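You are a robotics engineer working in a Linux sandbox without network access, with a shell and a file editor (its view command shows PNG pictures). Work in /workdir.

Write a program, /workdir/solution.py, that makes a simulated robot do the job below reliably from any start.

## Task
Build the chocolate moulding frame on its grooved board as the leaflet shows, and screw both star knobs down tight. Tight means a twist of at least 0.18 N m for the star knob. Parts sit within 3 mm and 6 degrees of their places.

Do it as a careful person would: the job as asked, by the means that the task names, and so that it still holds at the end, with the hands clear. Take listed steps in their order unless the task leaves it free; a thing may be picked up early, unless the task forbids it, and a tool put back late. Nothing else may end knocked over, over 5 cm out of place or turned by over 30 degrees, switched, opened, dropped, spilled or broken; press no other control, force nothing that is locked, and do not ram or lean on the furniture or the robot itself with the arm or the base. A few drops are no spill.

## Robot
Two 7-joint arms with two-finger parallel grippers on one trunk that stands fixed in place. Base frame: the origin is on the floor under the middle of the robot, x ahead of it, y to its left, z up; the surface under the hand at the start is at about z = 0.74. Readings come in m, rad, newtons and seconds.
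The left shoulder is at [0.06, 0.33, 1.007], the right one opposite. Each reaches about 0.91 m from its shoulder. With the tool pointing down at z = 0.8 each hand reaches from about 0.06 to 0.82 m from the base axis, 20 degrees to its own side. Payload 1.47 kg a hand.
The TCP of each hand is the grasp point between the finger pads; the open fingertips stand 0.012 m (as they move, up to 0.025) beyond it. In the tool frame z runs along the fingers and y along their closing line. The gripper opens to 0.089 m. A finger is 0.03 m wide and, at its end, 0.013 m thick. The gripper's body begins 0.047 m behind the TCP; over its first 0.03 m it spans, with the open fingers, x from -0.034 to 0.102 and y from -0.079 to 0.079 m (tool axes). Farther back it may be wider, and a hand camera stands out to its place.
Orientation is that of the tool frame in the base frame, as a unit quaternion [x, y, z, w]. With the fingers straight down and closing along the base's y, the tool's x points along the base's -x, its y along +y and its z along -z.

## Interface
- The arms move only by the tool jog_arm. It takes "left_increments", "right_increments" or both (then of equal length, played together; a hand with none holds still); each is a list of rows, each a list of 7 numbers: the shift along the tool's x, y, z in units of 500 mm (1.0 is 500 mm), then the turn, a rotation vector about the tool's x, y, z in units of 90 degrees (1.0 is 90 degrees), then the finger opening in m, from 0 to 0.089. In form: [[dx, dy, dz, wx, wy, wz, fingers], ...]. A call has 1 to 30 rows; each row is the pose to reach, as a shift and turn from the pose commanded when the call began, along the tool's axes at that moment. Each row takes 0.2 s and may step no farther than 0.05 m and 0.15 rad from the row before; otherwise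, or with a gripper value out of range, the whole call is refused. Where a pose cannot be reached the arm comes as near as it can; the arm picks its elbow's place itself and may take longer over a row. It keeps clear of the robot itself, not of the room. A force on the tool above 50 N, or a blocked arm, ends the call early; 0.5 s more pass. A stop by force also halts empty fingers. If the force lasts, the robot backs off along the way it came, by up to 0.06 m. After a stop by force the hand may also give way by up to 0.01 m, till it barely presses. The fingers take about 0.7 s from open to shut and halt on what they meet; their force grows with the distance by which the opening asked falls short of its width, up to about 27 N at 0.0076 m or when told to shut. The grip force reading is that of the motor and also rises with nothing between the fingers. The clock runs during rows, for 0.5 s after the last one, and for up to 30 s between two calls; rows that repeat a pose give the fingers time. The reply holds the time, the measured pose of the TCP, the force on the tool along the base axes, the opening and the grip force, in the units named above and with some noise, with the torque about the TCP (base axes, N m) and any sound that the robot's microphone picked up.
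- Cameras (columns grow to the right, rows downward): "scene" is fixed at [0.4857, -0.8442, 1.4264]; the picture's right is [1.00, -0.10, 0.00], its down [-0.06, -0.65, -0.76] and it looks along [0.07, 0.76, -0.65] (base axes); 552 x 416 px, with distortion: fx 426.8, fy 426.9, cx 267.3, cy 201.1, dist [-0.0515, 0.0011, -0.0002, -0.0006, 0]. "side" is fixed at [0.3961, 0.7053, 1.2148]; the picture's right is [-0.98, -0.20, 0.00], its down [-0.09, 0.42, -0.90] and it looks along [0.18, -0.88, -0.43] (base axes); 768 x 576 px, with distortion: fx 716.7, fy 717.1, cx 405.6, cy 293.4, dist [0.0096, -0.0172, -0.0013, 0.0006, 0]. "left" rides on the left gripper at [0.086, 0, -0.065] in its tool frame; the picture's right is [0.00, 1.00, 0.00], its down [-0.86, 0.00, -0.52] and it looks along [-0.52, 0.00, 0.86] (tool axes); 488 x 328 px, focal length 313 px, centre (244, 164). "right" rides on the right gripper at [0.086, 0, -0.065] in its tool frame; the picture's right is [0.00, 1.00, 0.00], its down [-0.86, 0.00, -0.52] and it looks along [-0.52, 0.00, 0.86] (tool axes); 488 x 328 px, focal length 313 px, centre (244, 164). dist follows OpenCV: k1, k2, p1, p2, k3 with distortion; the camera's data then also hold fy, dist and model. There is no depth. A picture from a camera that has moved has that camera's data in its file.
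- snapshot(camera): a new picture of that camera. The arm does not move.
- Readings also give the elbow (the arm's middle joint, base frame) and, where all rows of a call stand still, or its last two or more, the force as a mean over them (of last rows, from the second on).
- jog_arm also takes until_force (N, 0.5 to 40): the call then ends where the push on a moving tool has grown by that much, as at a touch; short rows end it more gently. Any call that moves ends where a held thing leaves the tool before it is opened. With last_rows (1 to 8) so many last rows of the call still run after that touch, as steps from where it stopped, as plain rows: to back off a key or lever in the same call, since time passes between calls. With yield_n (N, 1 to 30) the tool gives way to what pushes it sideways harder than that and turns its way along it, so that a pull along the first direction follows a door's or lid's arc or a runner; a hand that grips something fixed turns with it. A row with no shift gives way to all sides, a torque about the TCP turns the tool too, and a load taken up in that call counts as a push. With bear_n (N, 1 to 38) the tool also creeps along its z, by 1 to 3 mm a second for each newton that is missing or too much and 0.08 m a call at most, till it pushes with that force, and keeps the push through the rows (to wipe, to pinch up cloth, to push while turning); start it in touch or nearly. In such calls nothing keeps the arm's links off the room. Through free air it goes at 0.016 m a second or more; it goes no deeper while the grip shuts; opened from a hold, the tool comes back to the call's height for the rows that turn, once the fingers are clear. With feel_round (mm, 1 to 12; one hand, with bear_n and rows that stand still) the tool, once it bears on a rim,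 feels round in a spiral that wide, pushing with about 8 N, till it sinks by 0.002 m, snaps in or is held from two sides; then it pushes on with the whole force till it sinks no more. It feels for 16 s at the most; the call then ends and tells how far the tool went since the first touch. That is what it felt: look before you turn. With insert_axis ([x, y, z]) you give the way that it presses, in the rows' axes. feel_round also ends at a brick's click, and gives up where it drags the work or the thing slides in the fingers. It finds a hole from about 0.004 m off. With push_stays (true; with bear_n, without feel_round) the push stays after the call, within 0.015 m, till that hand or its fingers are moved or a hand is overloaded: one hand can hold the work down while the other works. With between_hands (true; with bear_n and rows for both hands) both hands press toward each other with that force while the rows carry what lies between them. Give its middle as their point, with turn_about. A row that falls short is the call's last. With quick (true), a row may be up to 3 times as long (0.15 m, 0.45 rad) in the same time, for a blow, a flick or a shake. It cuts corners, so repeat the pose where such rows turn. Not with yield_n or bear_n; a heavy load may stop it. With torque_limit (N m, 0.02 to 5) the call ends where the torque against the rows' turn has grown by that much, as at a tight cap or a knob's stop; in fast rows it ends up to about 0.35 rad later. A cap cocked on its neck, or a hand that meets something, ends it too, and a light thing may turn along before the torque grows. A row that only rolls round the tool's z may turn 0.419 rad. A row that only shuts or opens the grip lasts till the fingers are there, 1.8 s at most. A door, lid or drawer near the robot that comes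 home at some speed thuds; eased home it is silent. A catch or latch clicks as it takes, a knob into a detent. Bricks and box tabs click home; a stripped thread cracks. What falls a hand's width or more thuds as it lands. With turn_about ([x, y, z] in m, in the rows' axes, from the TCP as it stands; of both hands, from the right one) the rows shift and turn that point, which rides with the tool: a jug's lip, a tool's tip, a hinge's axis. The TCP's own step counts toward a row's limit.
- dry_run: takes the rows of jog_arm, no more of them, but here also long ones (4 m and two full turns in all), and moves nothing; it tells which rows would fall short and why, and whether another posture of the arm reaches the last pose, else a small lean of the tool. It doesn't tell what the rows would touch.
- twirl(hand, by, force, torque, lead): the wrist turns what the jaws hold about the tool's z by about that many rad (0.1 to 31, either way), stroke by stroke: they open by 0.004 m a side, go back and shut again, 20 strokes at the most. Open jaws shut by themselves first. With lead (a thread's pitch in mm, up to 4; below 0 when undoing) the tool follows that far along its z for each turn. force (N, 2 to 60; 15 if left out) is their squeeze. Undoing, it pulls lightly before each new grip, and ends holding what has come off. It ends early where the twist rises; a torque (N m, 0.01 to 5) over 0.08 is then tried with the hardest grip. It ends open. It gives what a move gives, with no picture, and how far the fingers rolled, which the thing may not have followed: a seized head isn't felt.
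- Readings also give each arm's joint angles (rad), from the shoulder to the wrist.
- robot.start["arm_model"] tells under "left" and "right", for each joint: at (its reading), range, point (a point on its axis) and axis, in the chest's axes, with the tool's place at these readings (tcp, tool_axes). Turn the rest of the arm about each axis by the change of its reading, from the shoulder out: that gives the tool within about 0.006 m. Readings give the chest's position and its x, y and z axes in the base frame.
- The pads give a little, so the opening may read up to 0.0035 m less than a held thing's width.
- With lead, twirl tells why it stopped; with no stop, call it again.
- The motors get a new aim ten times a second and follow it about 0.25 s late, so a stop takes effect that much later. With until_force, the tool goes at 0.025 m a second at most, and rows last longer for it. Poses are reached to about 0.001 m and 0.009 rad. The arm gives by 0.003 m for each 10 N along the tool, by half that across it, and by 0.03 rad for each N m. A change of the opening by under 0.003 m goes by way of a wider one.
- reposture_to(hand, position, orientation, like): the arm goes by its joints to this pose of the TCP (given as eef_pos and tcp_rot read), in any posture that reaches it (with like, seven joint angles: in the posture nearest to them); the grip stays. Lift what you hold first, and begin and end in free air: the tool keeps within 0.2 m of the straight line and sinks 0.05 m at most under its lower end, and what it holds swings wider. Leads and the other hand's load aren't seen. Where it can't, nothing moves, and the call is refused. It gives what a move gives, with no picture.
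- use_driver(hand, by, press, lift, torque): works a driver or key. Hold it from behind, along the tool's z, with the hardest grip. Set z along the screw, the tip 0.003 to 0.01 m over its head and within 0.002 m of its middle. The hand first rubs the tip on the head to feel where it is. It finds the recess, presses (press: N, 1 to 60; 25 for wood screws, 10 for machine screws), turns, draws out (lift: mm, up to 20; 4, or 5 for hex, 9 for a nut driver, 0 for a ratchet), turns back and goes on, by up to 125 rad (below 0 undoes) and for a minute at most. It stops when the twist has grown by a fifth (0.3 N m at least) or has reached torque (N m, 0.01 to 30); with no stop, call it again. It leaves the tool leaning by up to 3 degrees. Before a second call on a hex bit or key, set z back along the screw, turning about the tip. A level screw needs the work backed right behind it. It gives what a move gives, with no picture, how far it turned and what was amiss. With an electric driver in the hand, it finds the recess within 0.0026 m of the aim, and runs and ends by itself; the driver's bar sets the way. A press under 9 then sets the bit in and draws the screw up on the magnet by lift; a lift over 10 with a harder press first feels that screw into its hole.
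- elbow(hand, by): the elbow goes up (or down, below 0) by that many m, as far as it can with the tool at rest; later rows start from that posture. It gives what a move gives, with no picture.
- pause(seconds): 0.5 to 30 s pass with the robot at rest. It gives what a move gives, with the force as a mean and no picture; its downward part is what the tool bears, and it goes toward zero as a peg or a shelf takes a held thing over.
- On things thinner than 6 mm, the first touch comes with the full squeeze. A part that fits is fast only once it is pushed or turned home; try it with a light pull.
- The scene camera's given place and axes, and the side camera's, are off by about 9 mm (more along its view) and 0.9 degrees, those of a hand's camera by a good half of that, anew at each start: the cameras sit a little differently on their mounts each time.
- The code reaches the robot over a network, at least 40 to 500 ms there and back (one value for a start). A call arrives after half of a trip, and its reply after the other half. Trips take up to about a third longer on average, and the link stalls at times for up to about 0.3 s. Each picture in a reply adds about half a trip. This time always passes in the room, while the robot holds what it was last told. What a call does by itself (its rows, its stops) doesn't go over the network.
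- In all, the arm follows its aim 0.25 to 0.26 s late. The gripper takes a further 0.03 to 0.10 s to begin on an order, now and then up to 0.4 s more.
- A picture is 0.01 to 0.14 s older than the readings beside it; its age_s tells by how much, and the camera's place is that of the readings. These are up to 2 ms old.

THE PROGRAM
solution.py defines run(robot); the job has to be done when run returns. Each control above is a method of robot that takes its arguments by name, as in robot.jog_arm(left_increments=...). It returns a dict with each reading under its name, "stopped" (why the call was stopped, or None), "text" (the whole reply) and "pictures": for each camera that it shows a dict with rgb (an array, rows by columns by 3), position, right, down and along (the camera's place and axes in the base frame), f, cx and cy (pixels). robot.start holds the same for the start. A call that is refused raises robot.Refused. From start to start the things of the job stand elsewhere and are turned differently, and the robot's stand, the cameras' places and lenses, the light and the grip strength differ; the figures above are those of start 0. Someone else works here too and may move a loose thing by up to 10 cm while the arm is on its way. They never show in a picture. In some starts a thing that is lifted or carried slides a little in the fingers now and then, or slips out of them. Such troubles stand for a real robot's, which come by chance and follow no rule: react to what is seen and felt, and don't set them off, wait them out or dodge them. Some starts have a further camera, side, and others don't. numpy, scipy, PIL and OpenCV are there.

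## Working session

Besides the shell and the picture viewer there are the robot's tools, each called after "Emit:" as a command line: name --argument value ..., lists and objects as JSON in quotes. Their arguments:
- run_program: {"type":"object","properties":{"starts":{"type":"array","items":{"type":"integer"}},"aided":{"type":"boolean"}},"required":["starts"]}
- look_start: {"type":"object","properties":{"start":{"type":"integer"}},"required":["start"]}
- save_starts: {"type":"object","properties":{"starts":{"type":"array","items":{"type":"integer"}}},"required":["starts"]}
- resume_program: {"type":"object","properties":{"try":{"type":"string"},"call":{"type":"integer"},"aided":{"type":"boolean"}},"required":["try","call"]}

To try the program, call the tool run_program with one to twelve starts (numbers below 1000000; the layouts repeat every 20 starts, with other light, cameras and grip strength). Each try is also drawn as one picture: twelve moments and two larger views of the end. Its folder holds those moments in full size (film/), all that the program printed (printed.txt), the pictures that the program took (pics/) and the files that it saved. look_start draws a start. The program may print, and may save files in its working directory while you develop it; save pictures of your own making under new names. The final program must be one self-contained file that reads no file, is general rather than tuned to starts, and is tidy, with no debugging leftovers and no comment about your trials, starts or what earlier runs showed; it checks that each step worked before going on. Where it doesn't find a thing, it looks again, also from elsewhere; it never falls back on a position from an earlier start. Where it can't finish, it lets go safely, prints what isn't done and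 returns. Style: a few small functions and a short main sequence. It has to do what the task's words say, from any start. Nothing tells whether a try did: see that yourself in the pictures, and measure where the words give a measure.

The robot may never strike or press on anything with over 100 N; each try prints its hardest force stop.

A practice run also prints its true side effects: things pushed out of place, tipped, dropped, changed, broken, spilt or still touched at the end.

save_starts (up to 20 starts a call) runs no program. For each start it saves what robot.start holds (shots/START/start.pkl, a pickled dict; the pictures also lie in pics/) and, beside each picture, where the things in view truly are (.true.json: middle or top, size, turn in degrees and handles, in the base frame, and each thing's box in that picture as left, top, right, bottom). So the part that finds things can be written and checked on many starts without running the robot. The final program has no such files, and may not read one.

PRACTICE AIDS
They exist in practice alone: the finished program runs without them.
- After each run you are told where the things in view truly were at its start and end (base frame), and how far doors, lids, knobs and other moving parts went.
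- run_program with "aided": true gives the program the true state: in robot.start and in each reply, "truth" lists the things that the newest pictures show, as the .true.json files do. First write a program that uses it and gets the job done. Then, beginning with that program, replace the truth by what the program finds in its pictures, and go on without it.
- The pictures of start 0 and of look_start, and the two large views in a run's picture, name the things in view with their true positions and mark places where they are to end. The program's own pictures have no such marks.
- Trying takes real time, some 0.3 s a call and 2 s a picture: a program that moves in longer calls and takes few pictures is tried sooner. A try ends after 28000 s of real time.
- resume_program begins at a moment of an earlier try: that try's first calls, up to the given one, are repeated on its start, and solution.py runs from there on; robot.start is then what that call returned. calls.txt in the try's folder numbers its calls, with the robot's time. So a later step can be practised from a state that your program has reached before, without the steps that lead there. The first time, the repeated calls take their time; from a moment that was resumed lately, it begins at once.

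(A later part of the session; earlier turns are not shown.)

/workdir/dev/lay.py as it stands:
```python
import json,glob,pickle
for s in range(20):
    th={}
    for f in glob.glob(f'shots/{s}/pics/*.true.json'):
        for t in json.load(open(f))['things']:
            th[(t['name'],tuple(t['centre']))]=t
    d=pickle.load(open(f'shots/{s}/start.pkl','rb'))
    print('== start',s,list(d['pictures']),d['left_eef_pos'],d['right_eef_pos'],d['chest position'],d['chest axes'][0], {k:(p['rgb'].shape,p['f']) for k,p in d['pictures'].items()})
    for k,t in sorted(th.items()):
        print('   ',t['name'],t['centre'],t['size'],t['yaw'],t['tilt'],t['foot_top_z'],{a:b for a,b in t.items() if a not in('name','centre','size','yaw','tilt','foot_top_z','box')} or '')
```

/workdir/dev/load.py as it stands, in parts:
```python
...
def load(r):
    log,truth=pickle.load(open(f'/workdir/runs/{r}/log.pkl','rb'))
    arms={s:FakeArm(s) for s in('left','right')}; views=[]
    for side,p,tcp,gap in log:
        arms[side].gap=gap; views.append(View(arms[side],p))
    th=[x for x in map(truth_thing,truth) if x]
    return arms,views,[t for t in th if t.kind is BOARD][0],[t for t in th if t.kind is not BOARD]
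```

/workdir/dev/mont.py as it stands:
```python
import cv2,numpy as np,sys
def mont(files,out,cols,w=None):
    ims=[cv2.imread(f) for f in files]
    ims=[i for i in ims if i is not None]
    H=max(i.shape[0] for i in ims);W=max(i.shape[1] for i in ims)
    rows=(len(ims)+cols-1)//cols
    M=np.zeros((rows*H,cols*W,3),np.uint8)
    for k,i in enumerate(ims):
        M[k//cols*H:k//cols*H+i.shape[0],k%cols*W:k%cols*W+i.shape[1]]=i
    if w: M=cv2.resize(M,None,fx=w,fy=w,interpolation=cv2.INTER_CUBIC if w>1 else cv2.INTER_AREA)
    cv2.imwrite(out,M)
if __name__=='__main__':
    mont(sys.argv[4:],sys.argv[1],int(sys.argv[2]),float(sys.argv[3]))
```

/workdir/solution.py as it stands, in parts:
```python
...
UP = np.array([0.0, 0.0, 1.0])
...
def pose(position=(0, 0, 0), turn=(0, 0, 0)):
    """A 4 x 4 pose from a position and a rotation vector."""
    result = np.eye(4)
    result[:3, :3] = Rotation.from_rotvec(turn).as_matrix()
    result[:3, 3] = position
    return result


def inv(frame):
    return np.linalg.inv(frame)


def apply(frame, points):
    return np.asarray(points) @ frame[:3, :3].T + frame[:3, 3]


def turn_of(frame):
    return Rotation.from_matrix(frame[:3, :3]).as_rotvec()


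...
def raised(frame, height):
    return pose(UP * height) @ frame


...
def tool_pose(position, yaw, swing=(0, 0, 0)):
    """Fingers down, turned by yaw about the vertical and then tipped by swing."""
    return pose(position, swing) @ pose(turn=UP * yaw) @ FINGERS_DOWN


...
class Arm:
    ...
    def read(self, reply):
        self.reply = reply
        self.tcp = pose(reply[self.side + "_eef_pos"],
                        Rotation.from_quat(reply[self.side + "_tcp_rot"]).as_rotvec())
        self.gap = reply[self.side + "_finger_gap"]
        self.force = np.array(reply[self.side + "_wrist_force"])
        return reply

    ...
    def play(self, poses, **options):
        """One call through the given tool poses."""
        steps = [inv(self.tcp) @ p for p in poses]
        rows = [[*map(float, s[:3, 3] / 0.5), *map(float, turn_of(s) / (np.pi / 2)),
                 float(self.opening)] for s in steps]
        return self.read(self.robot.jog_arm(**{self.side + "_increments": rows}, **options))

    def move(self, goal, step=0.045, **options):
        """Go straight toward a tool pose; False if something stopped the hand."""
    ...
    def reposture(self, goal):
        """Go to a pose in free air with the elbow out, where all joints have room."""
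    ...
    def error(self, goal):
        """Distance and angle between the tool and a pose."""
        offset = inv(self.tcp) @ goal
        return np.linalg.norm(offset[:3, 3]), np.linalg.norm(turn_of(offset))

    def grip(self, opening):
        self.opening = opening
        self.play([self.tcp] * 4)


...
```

View /workdir/pics/m1.png

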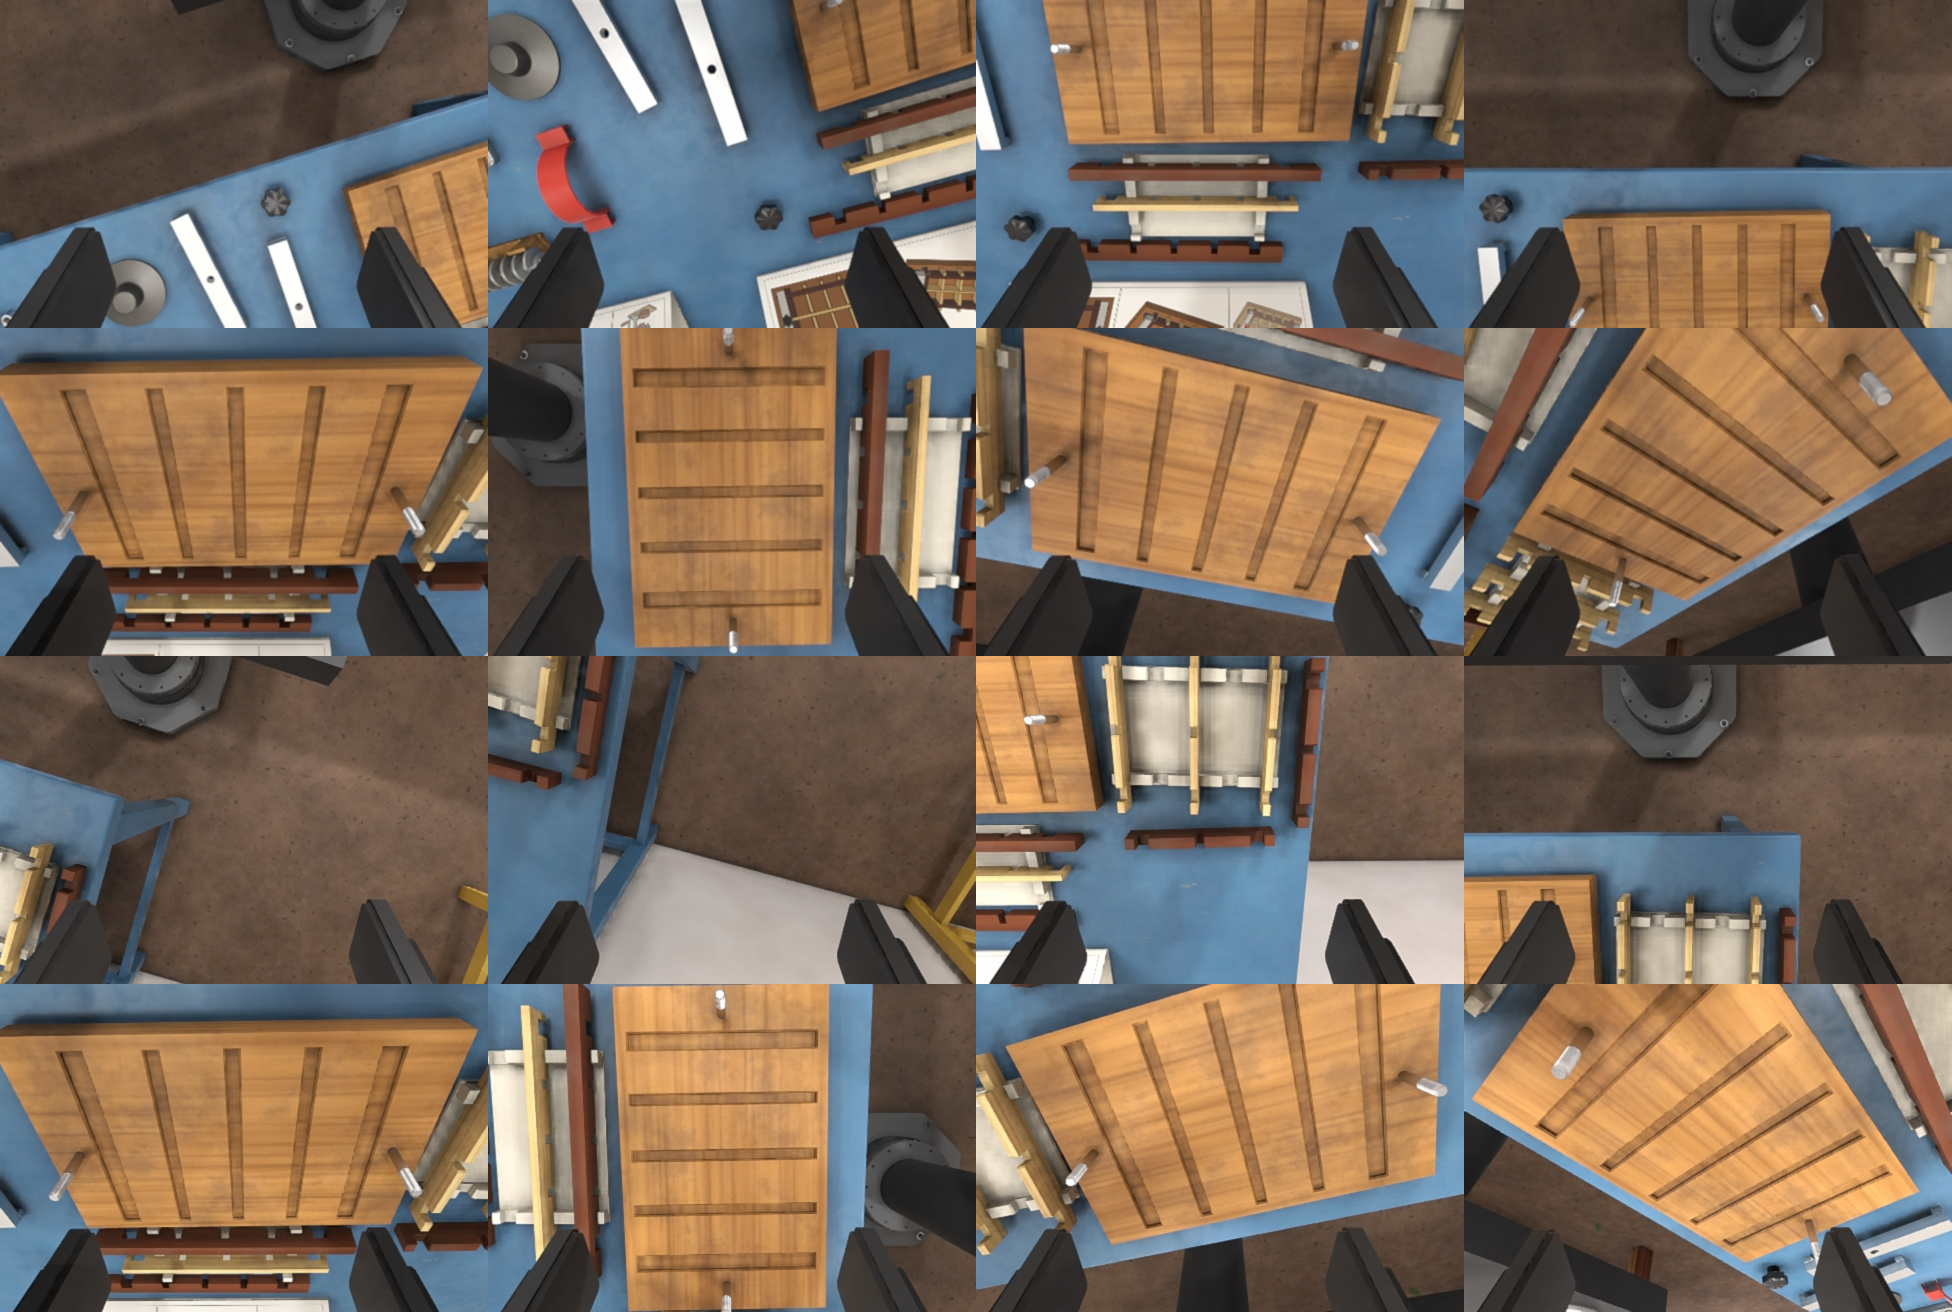

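View /workdir/start0/pics/000_scene.png

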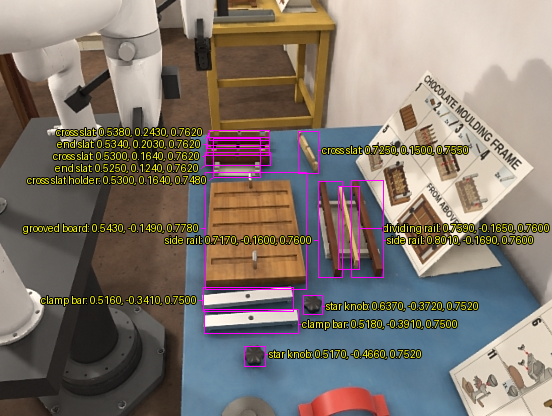

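```bash
cd /workdir && python3 - <<'E'
import pickle
log,truth=pickle.load(open('runs/007_start1/log.pkl','rb'))
for t in truth: print(t)
E
python3 dev/lay.py | head -120
```

```text
{'name': 'grooved board', 'centre': [0.543, -0.17, 0.778], 'size': [0.316, 0.2, 0.076], 'yaw': -89.0, 'tilt': 0, 'foot_top_z': [0.74, 0.816]}
{'name': 'end slat', 'centre': [0.575, 0.225, 0.755], 'size': [0.176, 0.014, 0.03], 'yaw': 180.0, 'tilt': 0, 'foot_top_z': [0.74, 0.77]}
{'name': 'cross slat', 'centre': [0.553, 0.023, 0.762], 'size': [0.176, 0.008, 0.03], 'yaw': -2.0, 'tilt': 0, 'foot_top_z': [0.747, 0.777]}
{'name': 'cross slat', 'centre': [0.557, 0.183, 0.762], 'size': [0.176, 0.008, 0.03], 'yaw': -2.0, 'tilt': 0, 'foot_top_z': [0.747, 0.777]}
{'name': 'cross slat', 'centre': [0.555, 0.103, 0.762], 'size': [0.176, 0.008, 0.03], 'yaw': -2.0, 'tilt': 0, 'foot_top_z': [0.747, 0.777]}
{'name': 'end slat', 'centre': [0.68, 0.105, 0.755], 'size': [0.176, 0.014, 0.03], 'yaw': 91.0, 'tilt': 0, 'foot_top_z': [0.74, 0.77]}
{'name': 'side rail', 'centre': [0.682, -0.185, 0.76], 'size': [0.292, 0.014, 0.026], 'yaw': -90.0, 'tilt': 0, 'foot_top_z': [0.747, 0.773]}
{'name': 'dividing rail', 'centre': [0.724, -0.185, 0.76], 'size': [0.246, 0.008, 0.026], 'yaw': -90.0, 'tilt': 0, 'foot_top_z': [0.747, 0.773]}
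{'name': 'side rail', 'centre': [0.803, -0.217, 0.747], 'size': [0.292, 0.014, 0.026], 'yaw': 89.0, 'tilt': 90, 'foot_top_z': [0.74, 0.754]}
{'name': 'clamp bar', 'centre': [0.503, -0.518, 0.75], 'size': [0.024, 0.172, 0.02], 'yaw': -81.0, 'tilt': 0, 'foot_top_z': [0.74, 0.76]}
{'name': 'clamp bar', 'centre': [0.57, -0.424, 0.75], 'size': [0.024, 0.172, 0.02], 'yaw': -88.0, 'tilt': 0, 'foot_top_z': [0.74, 0.76]}
{'name': 'star knob', 'centre': [0.762, -0.413, 0.752], 'size': [0.036, 0.031, 0.024], 'yaw': -15.0, 'tilt': 0, 'foot_top_z': [0.74, 0.764]}
{'name': 'star knob', 'centre': [0.435, -0.414, 0.752], 'size': [0.036, 0.031, 0.024], 'yaw': -71.0, 'tilt': 0, 'foot_top_z': [0.74, 0.764]}
{'name': 'grinding disc', 'centre': [0.497, -0.625, 0.754], 'size': [0.09, 0.09, 0.027], 'yaw': -90.0, 'tilt': 0, 'foot_top_z': [0.74, 0.767]}
{'name': 'splash hood', 'centre': [0.647, -0.625, 0.768], 'size': [0.034, 0.138, 0.056], 'yaw': -90.0, 'tilt': 0, 'foot_top_z': [0.74, 0.796]}
{'name': 'bridge bar', 'centre': [0.527, -0.72, 0.749], 'size': [0.026, 0.142, 0.018], 'yaw': -90.0, 'tilt': 0, 'foot_top_z': [0.74, 0.758]}
{'name': 'long rail holder', 'centre': [0.724, -0.185, 0.748], 'size': [0.116, 0.178, 0.016], 'yaw': 0.0, 'tilt': 0, 'foot_top_z': [0.74, 0.756]}
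{'name': 'cross slat holder', 'centre': [0.555, 0.103, 0.748], 'size': [0.19, 0.126, 0.016], 'yaw': -92.0, 'tilt': 0, 'foot_top_z': [0.74, 0.756]}
{'name': 'leaflet', 'centre': [0.954, -0.244, 0.873], 'size': [0.42, 0.193, 0.265], 'yaw': -90.0, 'tilt': 0, 'foot_top_z': [0.74, 1.005]}
== start 0 ['scene', 'right', 'left', 'side'] [0.4619, 0.0266, 1.0909] [0.3785, -0.2657, 1.0657] [-0.0001, -0.0001, 1.0072] [1.0, 0.0004, 0.0] {'scene': ((416, 552, 3), 426.8), 'right': ((328, 488, 3), 312.8), 'left': ((328, 488, 3), 312.8), 'side': ((576, 768, 3), 716.7)}
    clamp bar [0.516, -0.341, 0.75] [0.024, 0.172, 0.02] -89.0 0 [0.74, 0.76] 
    clamp bar [0.518, -0.391, 0.75] [0.024, 0.172, 0.02] -92.0 0 [0.74, 0.76] 
    cross slat [0.53, 0.164, 0.762] [0.176, 0.008, 0.03] -6.0 0 [0.747, 0.777] 
    cross slat [0.538, 0.243, 0.762] [0.176, 0.008, 0.03] -6.0 0 [0.747, 0.777] 
    cross slat [0.725, 0.15, 0.755] [0.176, 0.008, 0.03] -84.0 0 [0.74, 0.77] 
    cross slat holder [0.53, 0.164, 0.748] [0.19, 0.126, 0.016] -96.0 0 [0.74, 0.756] 
    dividing rail [0.759, -0.165, 0.76] [0.246, 0.008, 0.026] -96.0 0 [0.747, 0.773] 
    end slat [0.525, 0.124, 0.762] [0.176, 0.014, 0.03] -6.0 0 [0.747, 0.777] 
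    end slat [0.534, 0.203, 0.762] [0.176, 0.014, 0.03] -6.0 0 [0.747, 0.777] 
    grooved board [0.543, -0.149, 0.778] [0.316, 0.2, 0.076] -93.0 0 [0.74, 0.816] 
    side rail [0.717, -0.16, 0.76] [0.292, 0.014, 0.026] -96.0 0 [0.747, 0.773] 
    side rail [0.801, -0.169, 0.76] [0.292, 0.014, 0.026] -96.0 0 [0.747, 0.773] 
    star knob [0.517, -0.466, 0.752] [0.036, 0.031, 0.024] 148.0 0 [0.74, 0.764] 
    star knob [0.637, -0.372, 0.752] [0.036, 0.031, 0.024] -86.0 0 [0.74, 0.764] 
== start 1 ['scene', 'right', 'left', 'side'] [0.3883, 0.0497, 1.0953] [0.4607, -0.3829, 1.0714] [0.0001, 0.0, 1.007] [1.0, 0.0, 0.0] {'scene': ((416, 552, 3), 452.3), 'right': ((328, 488, 3), 312.8), 'left': ((328, 488, 3), 312.8), 'side': ((576, 768, 3), 781.4)}
    clamp bar [0.503, -0.518, 0.75] [0.024, 0.172, 0.02] -81.0 0 [0.74, 0.76] 
    clamp bar [0.57, -0.424, 0.75] [0.024, 0.172, 0.02] -88.0 0 [0.74, 0.76] 
    cross slat [0.553, 0.023, 0.762] [0.176, 0.008, 0.03] -2.0 0 [0.747, 0.777] 
    cross slat [0.555, 0.103, 0.762] [0.176, 0.008, 0.03] -2.0 0 [0.747, 0.777] 
    cross slat [0.557, 0.183, 0.762] [0.176, 0.008, 0.03] -2.0 0 [0.747, 0.777] 
    cross slat holder [0.555, 0.103, 0.748] [0.19, 0.126, 0.016] -92.0 0 [0.74, 0.756] 
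    dividing rail [0.724, -0.185, 0.76] [0.246, 0.008, 0.026] -90.0 0 [0.747, 0.773] 
    end slat [0.575, 0.225, 0.755] [0.176, 0.014, 0.03] 180.0 0 [0.74, 0.77] 
    end slat [0.68, 0.105, 0.755] [0.176, 0.014, 0.03] 91.0 0 [0.74, 0.77] 
    grinding disc [0.497, -0.625, 0.754] [0.09, 0.09, 0.027] -90.0 0 [0.74, 0.767] 
    grooved board [0.543, -0.17, 0.778] [0.316, 0.2, 0.076] -89.0 0 [0.74, 0.816] 
    side rail [0.682, -0.185, 0.76] [0.292, 0.014, 0.026] -90.0 0 [0.747, 0.773] 
    side rail [0.803, -0.217, 0.747] [0.292, 0.014, 0.026] 89.0 90 [0.74, 0.754] 
    splash hood [0.647, -0.625, 0.768] [0.034, 0.138, 0.056] -90.0 0 [0.74, 0.796] 
    star knob [0.435, -0.414, 0.752] [0.036, 0.031, 0.024] -71.0 0 [0.74, 0.764] 
    star knob [0.762, -0.413, 0.752] [0.036, 0.031, 0.024] -15.0 0 [0.74, 0.764] 
== start 2 ['scene', 'right', 'left', 'side'] [0.3868, 0.0615, 1.0595] [0.47, -0.3963, 1.0275] [0.0, 0.0001, 1.0071] [1.0, 0.0, 0.0] {'scene': ((416, 552, 3), 453.5), 'right': ((328, 488, 3), 312.8), 'left': ((328, 488, 3), 312.8), 'side': ((576, 768, 3), 761.6)}
    clamp bar [0.464, -0.448, 0.75] [0.024, 0.172, 0.02] -59.0 0 [0.74, 0.76] 
    clamp bar [0.466, -0.32, 0.75] [0.024, 0.172, 0.02] -91.0 0 [0.74, 0.76] 
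    cross slat [0.472, 0.09, 0.762] [0.176, 0.008, 0.03] -12.0 0 [0.747, 0.777] 
    cross slat [0.489, 0.168, 0.762] [0.176, 0.008, 0.03] -12.0 0 [0.747, 0.777] 
    cross slat [0.505, 0.247, 0.762] [0.176, 0.008, 0.03] -12.0 0 [0.747, 0.777] 
    cross slat holder [0.489, 0.168, 0.748] [0.19, 0.126, 0.016] -102.0 0 [0.74, 0.756] 
    dividing rail [0.687, -0.133, 0.76] [0.246, 0.008, 0.026] -92.0 0 [0.747, 0.773] 
    end slat [0.48, 0.129, 0.762] [0.176, 0.014, 0.03] -12.0 0 [0.747, 0.777] 
    end slat [0.704, 0.158, 0.755] [0.176, 0.014, 0.03] 62.0 0 [0.74, 0.77] 
    grinding disc [0.447, -0.575, 0.754] [0.09, 0.09, 0.027] -90.0 0 [0.74, 0.767] 
    grooved board [0.474, -0.123, 0.778] [0.316, 0.2, 0.076] -96.0 0 [0.74, 0.816] 
    side rail [0.645, -0.131, 0.76] [0.292, 0.014, 0.026] -92.0 0 [0.747, 0.773] 
    side rail [0.729, -0.134, 0.76] [0.292, 0.014, 0.026] -92.0 0 [0.747, 0.773] 
    splash hood [0.597, -0.575, 0.768] [0.034, 0.138, 0.056] -90.0 0 [0.74, 0.796] 
    star knob [0.631, -0.398, 0.752] [0.036, 0.031, 0.024] 92.0 0 [0.74, 0.764] 
    star knob [0.673, -0.337, 0.752] [0.036, 0.031, 0.024] -62.0 0 [0.74, 0.764] 
== start 3 ['scene', 'right', 'left', 'side'] [0.3684, 0.1326, 1.0839] [0.4136, -0.2074, 1.0849] [0.0001, -0.0, 1.007] [1.0, 0.0004, 0.0] {'scene': ((416, 552, 3), 426.4), 'right': ((328, 488, 3), 312.8), 'left': ((328, 488, 3), 312.8), 'side': ((576, 768, 3), 768.4)}
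    clamp bar [0.469, -0.242, 0.75] [0.024, 0.172, 0.02] -90.0 0 [0.74, 0.76] 
    clamp bar [0.511, -0.296, 0.75] [0.024, 0.172, 0.02] -91.0 0 [0.74, 0.76] 
    cross slat [0.498, 0.315, 0.762] [0.176, 0.008, 0.03] 5.0 0 [0.747, 0.777] 
    cross slat [0.513, 0.156, 0.762] [0.176, 0.008, 0.03] 5.0 0 [0.747, 0.777] 
    cross slat [0.711, 0.25, 0.755] [0.176, 0.008, 0.03] -78.0 0 [0.74, 0.77] 
    cross slat holder [0.505, 0.236, 0.748] [0.19, 0.126, 0.016] -85.0 0 [0.74, 0.756] 
    dividing rail [0.714, -0.211, 0.755] [0.246, 0.008, 0.026] 90.0 1 [0.74, 0.77] 
    end slat [0.501, 0.275, 0.762] [0.176, 0.014, 0.03] 5.0 0 [0.747, 0.777] 
    end slat [0.509, 0.196, 0.762] [0.176, 0.014, 0.03] 5.0 0 [0.747, 0.777] 
    grinding disc [0.447, -0.475, 0.754] [0.09, 0.09, 0.027] -90.0 0 [0.74, 0.767] 
    grooved board [0.497, -0.054, 0.778] [0.316, 0.2, 0.076] -91.0 0 [0.74, 0.816] 
    side rail [0.648, -0.028, 0.76] [0.292, 0.014, 0.026] -85.0 0 [0.747, 0.773] 
    side rail [0.732, -0.02, 0.76] [0.292, 0.014, 0.026] -85.0 0 [0.747, 0.773] 
    star knob [0.458, -0.351, 0.752] [0.036, 0.031, 0.024] 50.0 0 [0.74, 0.764] 
    star knob [0.632, -0.368, 0.752] [0.036, 0.031, 0.024] -21.0 0 [0.74, 0.764] 
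== start 4 ['scene', 'right', 'left', 'side'] [0.4433, 0.1328, 1.0424] [0.407, -0.2207, 1.0953] [-0.0, 0.0001, 1.0069] [1.0, 0.0004, 0.0] {'scene': ((416, 552, 3), 510.2), 'right': ((328, 488, 3), 312.8), 'left': ((328, 488, 3), 312.8), 'side': ((576, 768, 3), 808.8)}
    clamp bar [0.321, -0.242, 0.75] [0.024, 0.172, 0.02] -89.0 0 [0.74, 0.76] 
    clamp bar [0.326, -0.339, 0.75] [0.024, 0.172, 0.02] -81.0 0 [0.74, 0.76] 
    cross slat [0.375, 0.184, 0.762] [0.176, 0.008, 0.03] -5.0 0 [0.747, 0.777] 
    cross slat [0.382, 0.264, 0.762] [0.176, 0.008, 0.03] -5.0 0 [0.747, 0.777] 
    cross slat [0.389, 0.343, 0.762] [0.176, 0.008, 0.03] -5.0 0 [0.747, 0.777] 
    cross slat holder [0.382, 0.264, 0.748] [0.19, 0.126, 0.016] -95.0 0 [0.74, 0.756] 
    dividing rail [0.599, -0.009, 0.753] [0.246, 0.008, 0.026] -91.0 0 [0.74, 0.766] 
    end slat [0.385, 0.304, 0.762] [0.176, 0.014, 0.03] -5.0 0 [0.747, 0.777] 
    end slat [0.559, 0.222, 0.755] [0.176, 0.014, 0.03] 98.0 0 [0.74, 0.77] 
    grooved board [0.334, -0.043, 0.778] [0.316, 0.2, 0.076] -89.0 0 [0.74, 0.816] 
    leaflet [0.75, 0.051, 0.873] [0.42, 0.193, 0.265] -96.0 0 [0.74, 1.005] 
    long rail holder [0.524, -0.035, 0.748] [0.116, 0.178, 0.016] 0.0 0 [0.74, 0.756] 
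    side rail [0.482, -0.035, 0.76] [0.292, 0.014, 0.026] -90.0 0 [0.747, 0.773] 
    side rail [0.566, -0.035, 0.76] [0.292, 0.014, 0.026] -90.0 0 [0.747, 0.773] 
    star knob [0.473, -0.266, 0.752] [0.036, 0.031, 0.024] -61.0 0 [0.74, 0.764] 
    star knob [0.65, -0.295, 0.752] [0.036, 0.031, 0.024] 78.0 0 [0.74, 0.764] 
== start 5 ['scene', 'right', 'left', 'side'] [0.4348, 0.159, 1.0242] [0.4808, -0.3296, 1.0343] [0.0, -0.0, 1.007] [1.0, 0.0004, 0.0] {'scene': ((416, 552, 3), 442.3), 'right': ((328, 488, 3), 312.8), 'left': ((328, 488, 3), 312.8), 'side': ((576, 768, 3), 749.9)}
    clamp bar [0.56, -0.396, 0.75] [0.024, 0.172, 0.02] -55.0 0 [0.74, 0.76] 
    clamp bar [0.582, -0.291, 0.75] [0.024, 0.172, 0.02] -90.0 0 [0.74, 0.76] 
    cross slat [0.58, 0.207, 0.762] [0.176, 0.008, 0.03] 0.0 0 [0.747, 0.777] 
    cross slat [0.58, 0.287, 0.762] [0.176, 0.008, 0.03] 0.0 0 [0.747, 0.777] 
    cross slat [0.581, 0.127, 0.762] [0.176, 0.008, 0.03] 0.0 0 [0.747, 0.777] 
    cross slat holder [0.58, 0.207, 0.748] [0.19, 0.126, 0.016] -90.0 0 [0.74, 0.756] 
    dividing rail [0.782, -0.091, 0.76] [0.246, 0.008, 0.026] -87.0 0 [0.747, 0.773] 
    end slat [0.58, 0.247, 0.762] [0.176, 0.014, 0.03] 0.0 0 [0.747, 0.777] 
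    end slat [0.76, 0.185, 0.755] [0.176, 0.014, 0.03] -99.0 0 [0.74, 0.77] 
    grinding disc [0.547, -0.525, 0.754] [0.09, 0.09, 0.027] -90.0 0 [0.74, 0.767] 
    grooved board [0.585, -0.091, 0.778] [0.316, 0.2, 0.076] -94.0 0 [0.74, 0.816] 
    side rail [0.74, -0.093, 0.76] [0.292, 0.014, 0.026] -87.0 0 [0.747, 0.773] 
    side rail [0.854, 0.059, 0.753] [0.292, 0.014, 0.026] -80.0 0 [0.74, 0.766] 
    splash hood [0.697, -0.525, 0.768] [0.034, 0.138, 0.056] -90.0 0 [0.74, 0.796] 
    star knob [0.748, -0.387, 0.752] [0.036, 0.031, 0.024] -82.0 0 [0.74, 0.764] 
    star knob [0.782, -0.285, 0.752] [0.036, 0.031, 0.024] 98.0 0 [0.74, 0.764] 
== start 6 ['scene', 'right', 'left', 'side'] [0.4509, 0.1042, 1.0355] [0.4695, -0.3603, 1.0041] [0.0, -0.0, 1.007] [1.0, 0.0004, 0.0] {'scene': ((416, 552, 3), 397.9), 'right': ((328, 488, 3), 312.8), 'left': ((328, 488, 3), 312.8), 'side': ((576, 768, 3), 808.8)}
    clamp bar [0.471, -0.325, 0.75] [0.024, 0.172, 0.02] -92.0 0 [0.74, 0.76] 
    clamp bar [0.483, -0.425, 0.75] [0.024, 0.172, 0.02] 105.0 0 [0.74, 0.76] 
    cross slat [0.461, 0.301, 0.762] [0.176, 0.008, 0.03] 7.0 0 [0.747, 0.777] 
    cross slat [0.471, 0.221, 0.762] [0.176, 0.008, 0.03] 7.0 0 [0.747, 0.777] 
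    cross slat [0.481, 0.142, 0.762] [0.176, 0.008, 0.03] 7.0 0 [0.747, 0.777] 
    cross slat holder [0.471, 0.221, 0.748] [0.19, 0.126, 0.016] -83.0 0 [0.74, 0.756] 
    dividing rail [0.667, -0.131, 0.76] [0.246, 0.008, 0.026] -87.0 0 [0.747, 0.773] 
    end slat [0.476, 0.182, 0.762] [0.176, 0.014, 0.03] 7.0 0 [0.747, 0.777] 
    end slat [0.679, 0.149, 0.755] [0.176, 0.014, 0.03] 45.0 0 [0.74, 0.77] 
    grinding disc [0.447, -0.525, 0.754] [0.09, 0.09, 0.027] -90.0 0 [0.74, 0.767] 
    grooved board [0.48, -0.1, 0.778] [0.316, 0.2, 0.076] -87.0 0 [0.74, 0.816] 
    side rail [0.625, -0.133, 0.76] [0.292, 0.014, 0.026] -87.0 0 [0.747, 0.773] 
    side rail [0.709, -0.128, 0.76] [0.292, 0.014, 0.026] -87.0 0 [0.747, 0.773] 
    splash hood [0.597, -0.525, 0.768] [0.034, 0.138, 0.056] -90.0 0 [0.74, 0.796] 
    star knob [0.625, -0.347, 0.752] [0.036, 0.031, 0.024] -135.0 0 [0.74, 0.764] 
    star knob [0.697, -0.336, 0.752] [0.036, 0.031, 0.024] 134.0 0 [0.74, 0.764] 
== start 7 ['scene', 'right', 'left', 'side'] [0.6006, 0.2352, 0.9872] [0.4205, -0.1933, 1.0753] [0.0001, 0.0, 1.007] [1.0, 0.0004, 0.0] {'scene': ((416, 552, 3), 441.2), 'right': ((328, 488, 3), 312.8), 'left': ((328, 488, 3), 312.8), 'side': ((576, 768, 3), 793.3)}
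    clamp bar [0.436, -0.319, 0.75] [0.024, 0.172, 0.02] 110.0 0 [0.74, 0.76] 
    clamp bar [0.573, -0.169, 0.75] [0.024, 0.172, 0.02] -91.0 0 [0.74, 0.76] 
    cross slat [0.451, 0.39, 0.762] [0.176, 0.008, 0.03] 2.0 0 [0.747, 0.777] Traceback (most recent call last):
  File "/workdir/dev/lay.py", line 10, in <module>
    print('   ',t['name'],t['centre'],t['size'],t['yaw'],t['tilt'],t['foot_top_z'],{a:b for a,b in t.items() if a not in('name','centre','size','yaw','tilt','foot_top_z','box')} or '')
    ~~~~~^^^^^^^^^^^^^^^^^^^^^^^^^^^^^^^^^^^^^^^^^^^^^^^^^^^^^^^^^^^^^^^^^^^^^^^^^^^^^^^^^^^^^^^^^^^^^^^^^^^^^^^^^^^^^^^^^^^^^^^^^^^^^^^^^^^^^^^^^^^^^^^^^^^^^^^^^^^^^^^^^^^^^^^^^^^^^^^
BrokenPipeError: [Errno 32] Broken pipe
```

```bash
cd /workdir && cat > dev/exp1.py <<'E'

def run(robot):
    np.set_printoptions(precision=4,suppress=True,linewidth=200)
    L, R = Arm(robot, 'left'), Arm(robot, 'right')
    def home(a): return tool_pose([0.36, 0.45*a.sign, 1.05], 1.0*a.sign)
    for a in (L, R): a.reposture(home(a))
    T = robot.snapshot(camera='scene')['truth']
    def get(n): return [t for t in T if t['name']==n]
    b = get('grooved board')[0]
    B = pose([*b['centre'][:2],0.769], UP*np.radians(b['yaw']))
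    byaw = np.radians(b['yaw'])
    def settle(a,g):
        a.move(g)
        for _ in range(4):
            d,an=a.error(g)
            if d<0.0005 and an<0.006: break
            s=inv(a.tcp)@g
            a.play([a.tcp@pose(0.6*s[:3,3],0.6*turn_of(s))]*2)
    def carry(a, t, yaw0, off, depth, dest, yaw1, size, opening):
        top=t['foot_top_z'][1]
        y0=a.sign*((a.sign*yaw0-1.2)%np.pi+1.2)
        y1=a.sign*((a.sign*yaw1-1.2)%np.pi+1.2)
        g=tool_pose([*t['centre'][:2],top-depth+0.024],y0)@pose((off,0,0))
        h=tool_pose([*dest[:2],dest[2]-depth+0.024],y1)@pose((off,0,0))
        a.opening=opening
        a.move(raised(g,0.1)); settle(a,raised(g,0.035))
        a.move(g,step=0.004,until_force=6); print('down',a.error(g),a.reply['stopped'])
        a.grip(0.0); print(t['name'],'gap',a.gap,a.reply[a.side+'_gripper_force'],a.force)
        a.move(raised(g,0.04),step=0.008); a.move(raised(g,0.13)); print('up',a.gap,a.force,a.reply[a.side+'_torque'])
        robot.snapshot(camera=a.side)
        a.move(raised(h,0.09)); settle(a,raised(h,0.03))
        robot.snapshot(camera=a.side)
        a.move(raised(h,-0.004),step=0.003,until_force=6)
        print('placed',a.tcp[:3,3]-h[:3,3],a.force,a.reply[a.side+'_torque'],a.reply['stopped'],a.reply['time'])
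        return h
    def release(a,h,opening):
        a.grip(opening); a.move(raised(h,0.1)); r=robot.snapshot(camera=a.side)
    for t,k in zip(get('cross slat')+get('end slat'),(1,0,-1,2,-2)):
        w=t['size'][1]+0.02
        h=carry(L,t,np.radians(t['yaw']),-0.032,0.02,apply(B,(k*PITCH,0,0.026)),byaw+np.pi/2,None,w)
        release(L,h,w-0.008)
    L.move(home(L))
    for t,k in zip(get('dividing rail')+get('side rail'),(0,1,-1)):
        w=t['size'][1]+0.02
        h=carry(R,t,np.radians(t['yaw']),-0.027,0.02,apply(B,(0,k*0.068,0.026)),byaw,None,w)
        release(R,h,w-0.008)
    for t,k in zip(get('clamp bar'),(1,-1)):
        h=carry(R,t,np.radians(t['yaw']+90),0,0.009,apply(B,(k*STUD,0,0.038)),byaw+np.pi/2,None,0.044)
        release(R,h,0.034)
    for t,k in zip(get('star knob'),(1,-1)):
        h=carry(R,t,np.radians(t['yaw']),0,0.012,apply(B,(k*STUD,0,0.069)),byaw+np.pi/2,None,0.055)
        robot.snapshot(camera='right')
        for i in range(3):
            r=R.read(robot.twirl(hand='right',by=25,lead=1.25,torque=0.3)); print(r['text']); print(R.tcp[:3,3]-h[:3,3])
            if r['stopped']: break
        release(R,R.tcp,0.055)
    R.move(home(R))
    print(' '*1500)
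E
cat src/*.py dev/exp1.py > solution.py
```

```text
(no output)
```

Emit:
run_program --starts '[6]' --aided true

```text
start 6: the program ran to its end; ended at 708 s after 261 calls; force stops 0; side effects: none; picture: runs/008_start6/film.png
truly, at the start (base frame, m): grooved board middle [0.48, -0.1, 0.778], turned -87.0 degrees; end slat middle [0.679, 0.149, 0.755], turned 45.0 degrees; cross slat middle [0.481, 0.142, 0.762], turned 7.0 degrees; cross slat middle [0.461, 0.301, 0.762], turned 7.0 degrees; cross slat middle [0.471, 0.221, 0.762], turned 7.0 degrees; end slat middle [0.476, 0.182, 0.762], turned 7.0 degrees; side rail middle [0.625, -0.133, 0.76], turned -87.0 degrees; dividing rail middle [0.667, -0.131, 0.76], turned -87.0 degrees; side rail middle [0.709, -0.128, 0.76], turned -87.0 degrees; clamp bar middle [0.471, -0.325, 0.75], turned -92.0 degrees; clamp bar middle [0.483, -0.425, 0.75], turned 105.0 degrees; star knob middle [0.697, -0.336, 0.752], turned 134.0 degrees; star knob middle [0.625, -0.347, 0.752], turned -135.0 degrees; grinding disc middle [0.447, -0.525, 0.754], turned -90.0 degrees; cross slat holder middle [0.471, 0.221, 0.748], turned -83.0 degrees; splash hood middle [0.597, -0.525, 0.768], turned -90.0 degrees
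truly, at the end (base frame, m): grooved board middle [0.479, -0.1, 0.778], turned -87.0 degrees; end slat middle [0.485, -0.208, 0.779], turned 3.0 degrees; cross slat middle [0.482, -0.154, 0.779], turned 3.0 degrees; cross slat middle [0.48, -0.1, 0.779], turned 3.0 degrees; cross slat middle [0.477, -0.046, 0.779], turned 3.0 degrees; end slat middle [0.475, 0.008, 0.779], turned 3.0 degrees; side rail middle [0.547, -0.097, 0.781], turned -87.0 degrees; dividing rail middle [0.48, -0.1, 0.781], turned -87.0 degrees; side rail middle [0.412, -0.103, 0.781], turned -87.0 degrees; clamp bar middle [0.485, -0.231, 0.796], turned -87.0 degrees; clamp bar middle [0.474, 0.031, 0.796], turned 93.0 degrees; star knob middle [0.486, -0.231, 0.818], turned 115.0 degrees; star knob middle [0.473, 0.031, 0.818], turned 154.0 degrees; grinding disc middle [0.447, -0.525, 0.754], turned -90.0 degrees; bridge bar middle [0.477, -0.62, 0.749], turned -90.0 degrees; splash hood middle [0.597, -0.525, 0.768], turned -90.0 degrees
 0.0, 1.0]]
fingers rolled: 15.708
strokes: 6
[ 0.0001 -0.0007 -0.0039]
time: 700.4
left_eef_pos: [0.3596, 0.4486, 1.0507]
left_tcp_rot: [-0.481, 0.877, 0.003, -0.001]
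left_wrist_force: [0.3, 0.2, 0.2]
left_mean force: [0.03, 0.3, 0.07]
left_torque: [-0.02, 0.0, 0.01]
left_finger_gap: 0.0268
left_gripper_force: 0.0
left_joint angles: [-1.843, 1.326, 2.335, 2.187, -0.876, 1.997, -1.541]
left_elbow: [0.0229, 0.6074, 1.1149]
right_eef_pos: [0.4738, 0.0316, 0.8452]
right_tcp_rot: [0.955, 0.296, -0.004, 0.003]
right_wrist_force: [-0.7, 0.0, 0.1]
right_mean force: [-0.12, -0.05, 0.08]
right_torque: [-0.01, 0.01, -0.01]
right_finger_gap: 0.0455
right_gripper_force: 0.0
right_joint angles: [0.475, 0.422, 0.272, 1.866, -0.147, 0.883, 0.218]
right_elbow: [0.2033, -0.243, 1.2525]
chest position: [0.0, -0.0, 1.007]
chest axes: [[1.0, 0.0, 0.0], [0.0, 1.0, 0.0], [0.0, 0.0, 1.0]]
fingers rolled: 4.538
strokes: 4
stopped: the twist at the wrist rose to the torque asked for
[ 0.0007 -0.0002 -0.0048]
```

```bash
cd /workdir && grep -v '^left_\|^chest\|^right_elbow\|^right_joint\|^right_tcp' runs/008_start6/printed.txt | cut -c1-220; ls runs/008_start6/pics | grep png | tr '\n' ' '
```

```text
down (np.float64(0.001595413447264074), np.float64(0.007505635295586455)) None
cross slat gap 0.008 27.8 [-0.1  0.6 -0.2]
up 0.008 [-0.5 -0.1 -0.5] [0.03, 0.02, -0.03]
placed [-0.0002 -0.0004  0.0014] [-0.7 -0.7  1.1] [0.03, 0.04, 0.03] stopped in row 13 (left hand): the force on the tool changed by as much as was asked; the commanded pose now lies on the row's line, as far along as th
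down (np.float64(0.001268403524385957), np.float64(0.004473467010355301)) None
cross slat gap 0.008 28.0 [ 0.5 -0.3 -0.2]
up 0.008 [-0.2  0.4 -0.3] [-0.02, 0.01, 0.0]
placed [-0.0008  0.0002  0.0026] [ 0.   0.1 -0.7] [-0.03, 0.04, -0.05] stopped in row 13 (left hand): the force on the tool changed by as much as was asked; the commanded pose now lies on the row's line, as far along as 
down (np.float64(0.0010017433895487956), np.float64(0.004393752037720562)) None
cross slat gap 0.0078 28.0 [ 0.2 -0.4  0.7]
up 0.0078 [-0.1 -0.7  0. ] [-0.03, 0.02, -0.02]
placed [-0.0006 -0.0003 -0.001 ] [-0.2 -0.4 -0.1] [0.03, 0.08, -0.01] stopped in row 12 (left hand): the force on the tool changed by as much as was asked; the commanded pose now lies on the row's line, as far along as t
down (np.float64(0.00027395836321165783), np.float64(0.005341725817137477)) None
end slat gap 0.0138 27.4 [ 0.7 -0.1  0.2]
up 0.0138 [ 0.  -0.4 -0.8] [-0.05, 0.0, 0.02]
placed [ 0.0004 -0.0004 -0.0007] [ 0.2  0.1 -0.1] [0.0, -0.01, 0.04] stopped in row 13 (left hand): the force on the tool changed by as much as was asked; the commanded pose now lies on the row's line, as far along as th
down (np.float64(0.0009853048924654178), np.float64(0.006050449333889156)) None
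end slat gap 0.0138 27.6 [-0.2  0.1  0.1]
up 0.0138 [ 0.7  0.5 -0.6] [0.01, -0.03, 0.02]
placed [-0.001   0.0001 -0.0008] [-0.2 -0.3  0.7] [-0.04, 0.04, -0.05] stopped in row 12 (left hand): the force on the tool changed by as much as was asked; the commanded pose now lies on the row's line, as far along as 
down (np.float64(0.001153176547079741), np.float64(0.0044744357719849704)) None
dividing rail gap 0.008 27.6 [0.2 0.4 0.4]
up 0.008 [-0.4  0.5 -0.3] [0.01, 0.01, 0.01]
placed [ 0.0007 -0.0001  0.014 ] [ 0.2 -0.3 -0.1] [0.0, 0.04, 0.02] stopped in row 8 (right hand): the force on the tool changed by as much as was asked; the commanded pose now lies on the row's line, as far along as the
down (np.float64(0.0010332543790174393), np.float64(0.00632779711649559)) None
side rail gap 0.014 28.3 [-0.6 -0.5  0.2]
up 0.014 [-1.2 -0.9 -0.5] [-0.05, 0.03, 0.0]
placed [ 0.0002 -0.0004  0.0105] [ 0.6  0.6 -0.5] [-0.02, -0.03, -0.01] stopped in row 9 (right hand): the force on the tool changed by as much as was asked; the commanded pose now lies on the row's line, as far along as
down (np.float64(0.0004963571421766085), np.float64(0.006327797116495421)) None
side rail gap 0.0139 28.2 [-0.2 -0.1  0.2]
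up 0.0139 [ 0.3  0.1 -0.4] [-0.04, 0.01, -0.02]
placed [ 0.0004 -0.0001 -0.0007] [-1.2 -0.8 -0.1] [-0.15, 0.0, 0.02] stopped in row 13 (right hand): the force on the tool changed by as much as was asked; the commanded pose now lies on the row's line, as far along as t
down (np.float64(0.00177200451466693), np.float64(0.0063887415768771145)) None
clamp bar gap 0.0238 27.4 [ 0.7 -0.2  0.4]
up 0.0238 [ 0.5 -0.4 -0.6] [-0.02, 0.0, 0.02]
placed [ 0.0004  0.     -0.0012] [0.7 0.3 1.6] [0.03, -0.05, 0.0] stopped in row 13 (right hand): the force on the tool changed by as much as was asked; the commanded pose now lies on the row's line, as far along as the 
down (np.float64(0.001029563014098586), np.float64(0.0011877291297008508)) None
clamp bar gap 0.0241 27.6 [0.5 0.  0.9]
up 0.0241 [-0.2 -0.6 -2.4] [-0.01, -0.01, 0.02]
placed [ 0.0003 -0.001   0.0189] [-0.3 -1.1 -1.5] [0.02, 0.01, 0.0] stopped in row 6 (right hand): the force on the tool changed by as much as was asked; the commanded pose now lies on the row's line, as far along as the
down (np.float64(0.0006164414002968073), np.float64(0.0021896777195975583)) None
star knob gap 0.0307 27.3 [0.5 0.  0.1]
up 0.0307 [-0.5 -0.6 -1. ] [0.04, 0.02, -0.01]
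placed [-0.0003  0.0004  0.0002] [0.3 0.  0.1] [0.01, 0.03, 0.02] stopped in row 13 (right hand): the force on the tool changed by as much as was asked; the commanded pose now lies on the row's line, as far along as the 
time: 411.4
right_eef_pos: [0.4864, -0.2302, 0.8473]
right_wrist_force: [-0.1, 0.0, -0.3]
right_mean force: [-0.17, 0.06, 0.12]
right_torque: [-0.02, 0.04, 0.01]
right_finger_gap: 0.0457
right_gripper_force: 0.1
fingers rolled: 18.151
strokes: 7
[-0.0005  0.0016 -0.0027]
time: 473.3
right_eef_pos: [0.4854, -0.2318, 0.8441]
right_wrist_force: [0.5, 0.3, 0.6]
right_mean force: [0.12, -0.04, -0.12]
right_torque: [0.0, -0.02, -0.03]
right_finger_gap: 0.0457
right_gripper_force: 0.2
fingers rolled: 15.708
strokes: 6
[-0.0015  0.     -0.0059]
time: 508.4
right_eef_pos: [0.4859, -0.2316, 0.844]
right_wrist_force: [-0.5, -0.4, 0.7]
right_mean force: [-0.19, 0.18, 0.09]
right_torque: [-0.02, -0.01, -0.01]
right_finger_gap: 0.0457
right_gripper_force: 0.2
fingers rolled: 4.52
strokes: 4
stopped: the twist at the wrist rose to the torque asked for
[-0.001   0.0002 -0.006 ]
down (np.float64(0.001774823934929875), np.float64(0.0013552235745423417)) None
star knob gap 0.031 28.0 [ 0.3 -0.2 -0.1]
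up 0.031 [-0.3  0.6  0.1] [0.0, 0.03, -0.03]
placed [-0.0007 -0.001   0.0008] [-2.  -1.1  1.8] [0.02, 0.02, 0.04] stopped in row 12 (right hand): the force on the tool changed by as much as was asked; the commanded pose now lies on the row's line, as far along as t
time: 603.8
right_eef_pos: [0.4728, 0.0306, 0.8481]
right_wrist_force: [-0.5, 0.2, 0.4]
right_mean force: [-0.1, 0.04, -0.14]
right_torque: [0.0, -0.02, 0.03]
right_finger_gap: 0.0455
right_gripper_force: 0.2
fingers rolled: 17.802
strokes: 7
[-0.0003 -0.0012 -0.0019]
time: 665.8
right_eef_pos: [0.4732, 0.0311, 0.8461]
right_wrist_force: [0.6, -0.7, 0.1]
right_mean force: [-0.11, -0.11, -0.07]
right_torque: [0.0, -0.02, -0.01]
right_finger_gap: 0.0455
right_gripper_force: 0.0
fingers rolled: 15.708
strokes: 6
[ 0.0001 -0.0007 -0.0039]
time: 700.4
right_eef_pos: [0.4738, 0.0316, 0.8452]
right_wrist_force: [-0.7, 0.0, 0.1]
right_mean force: [-0.12, -0.05, 0.08]
right_torque: [-0.01, 0.01, -0.01]
right_finger_gap: 0.0455
right_gripper_force: 0.0
fingers rolled: 4.538
strokes: 4
stopped: the twist at the wrist rose to the torque asked for
[ 0.0007 -0.0002 -0.0048]
                                                                                                                                                                                                                            
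000_left.png 000_right.png 000_scene.png 000_side.png 004_scene.png 018_left.png 026_left.png 031_left.png 043_left.png 052_left.png 057_left.png 071_left.png 079_left.png 084_left.png 094_left.png 101_left.png 106_left.png 119_left.png 127_left.png 132_left.png 146_right.png 151_right.png 156_right.png 168_right.png 176_right.png 180_right.png 189_right.png 196_right.png 200_right.png 209_right.png 217_right.png 221_right.png 233_right.png 241_right.png 245_right.png 256_right.png 264_right.png 266_right.png 275_right.png 286_right.png 293_right.png 295_right.png 304_right.png 
```

View /workdir/runs/008_start6/film.png

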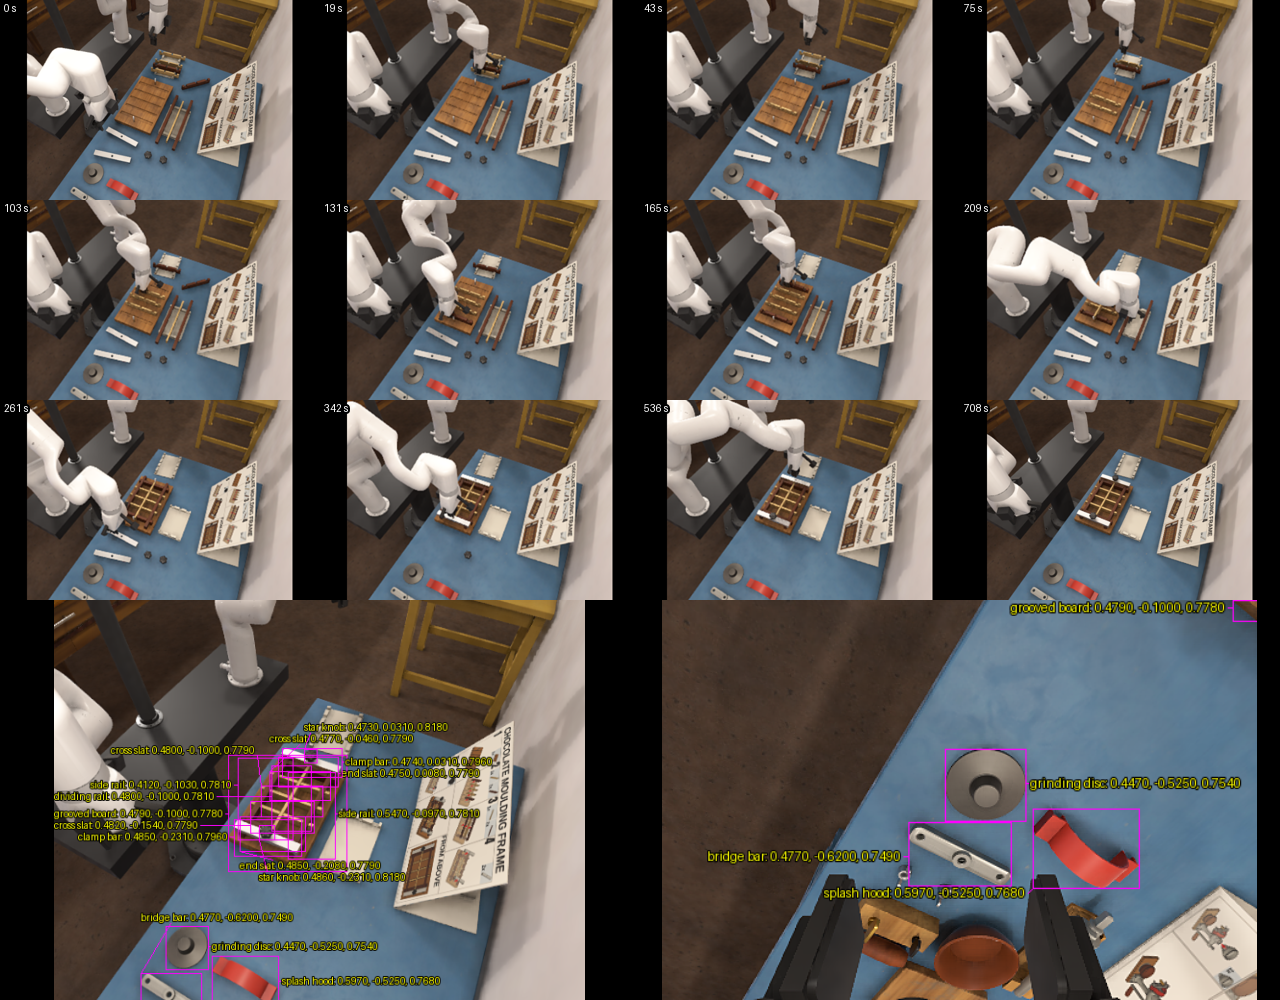

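```bash
cd /workdir && P=runs/008_start6/pics; python3 dev/mont.py pics/m1.png 4 1 $P/{018,026,031,101}_left.png $P/{146,151,156,176}_right.png $P/{209,217,221,241}_right.png $P/{256,264,275,304}_right.png
```

```text
(no output)
```

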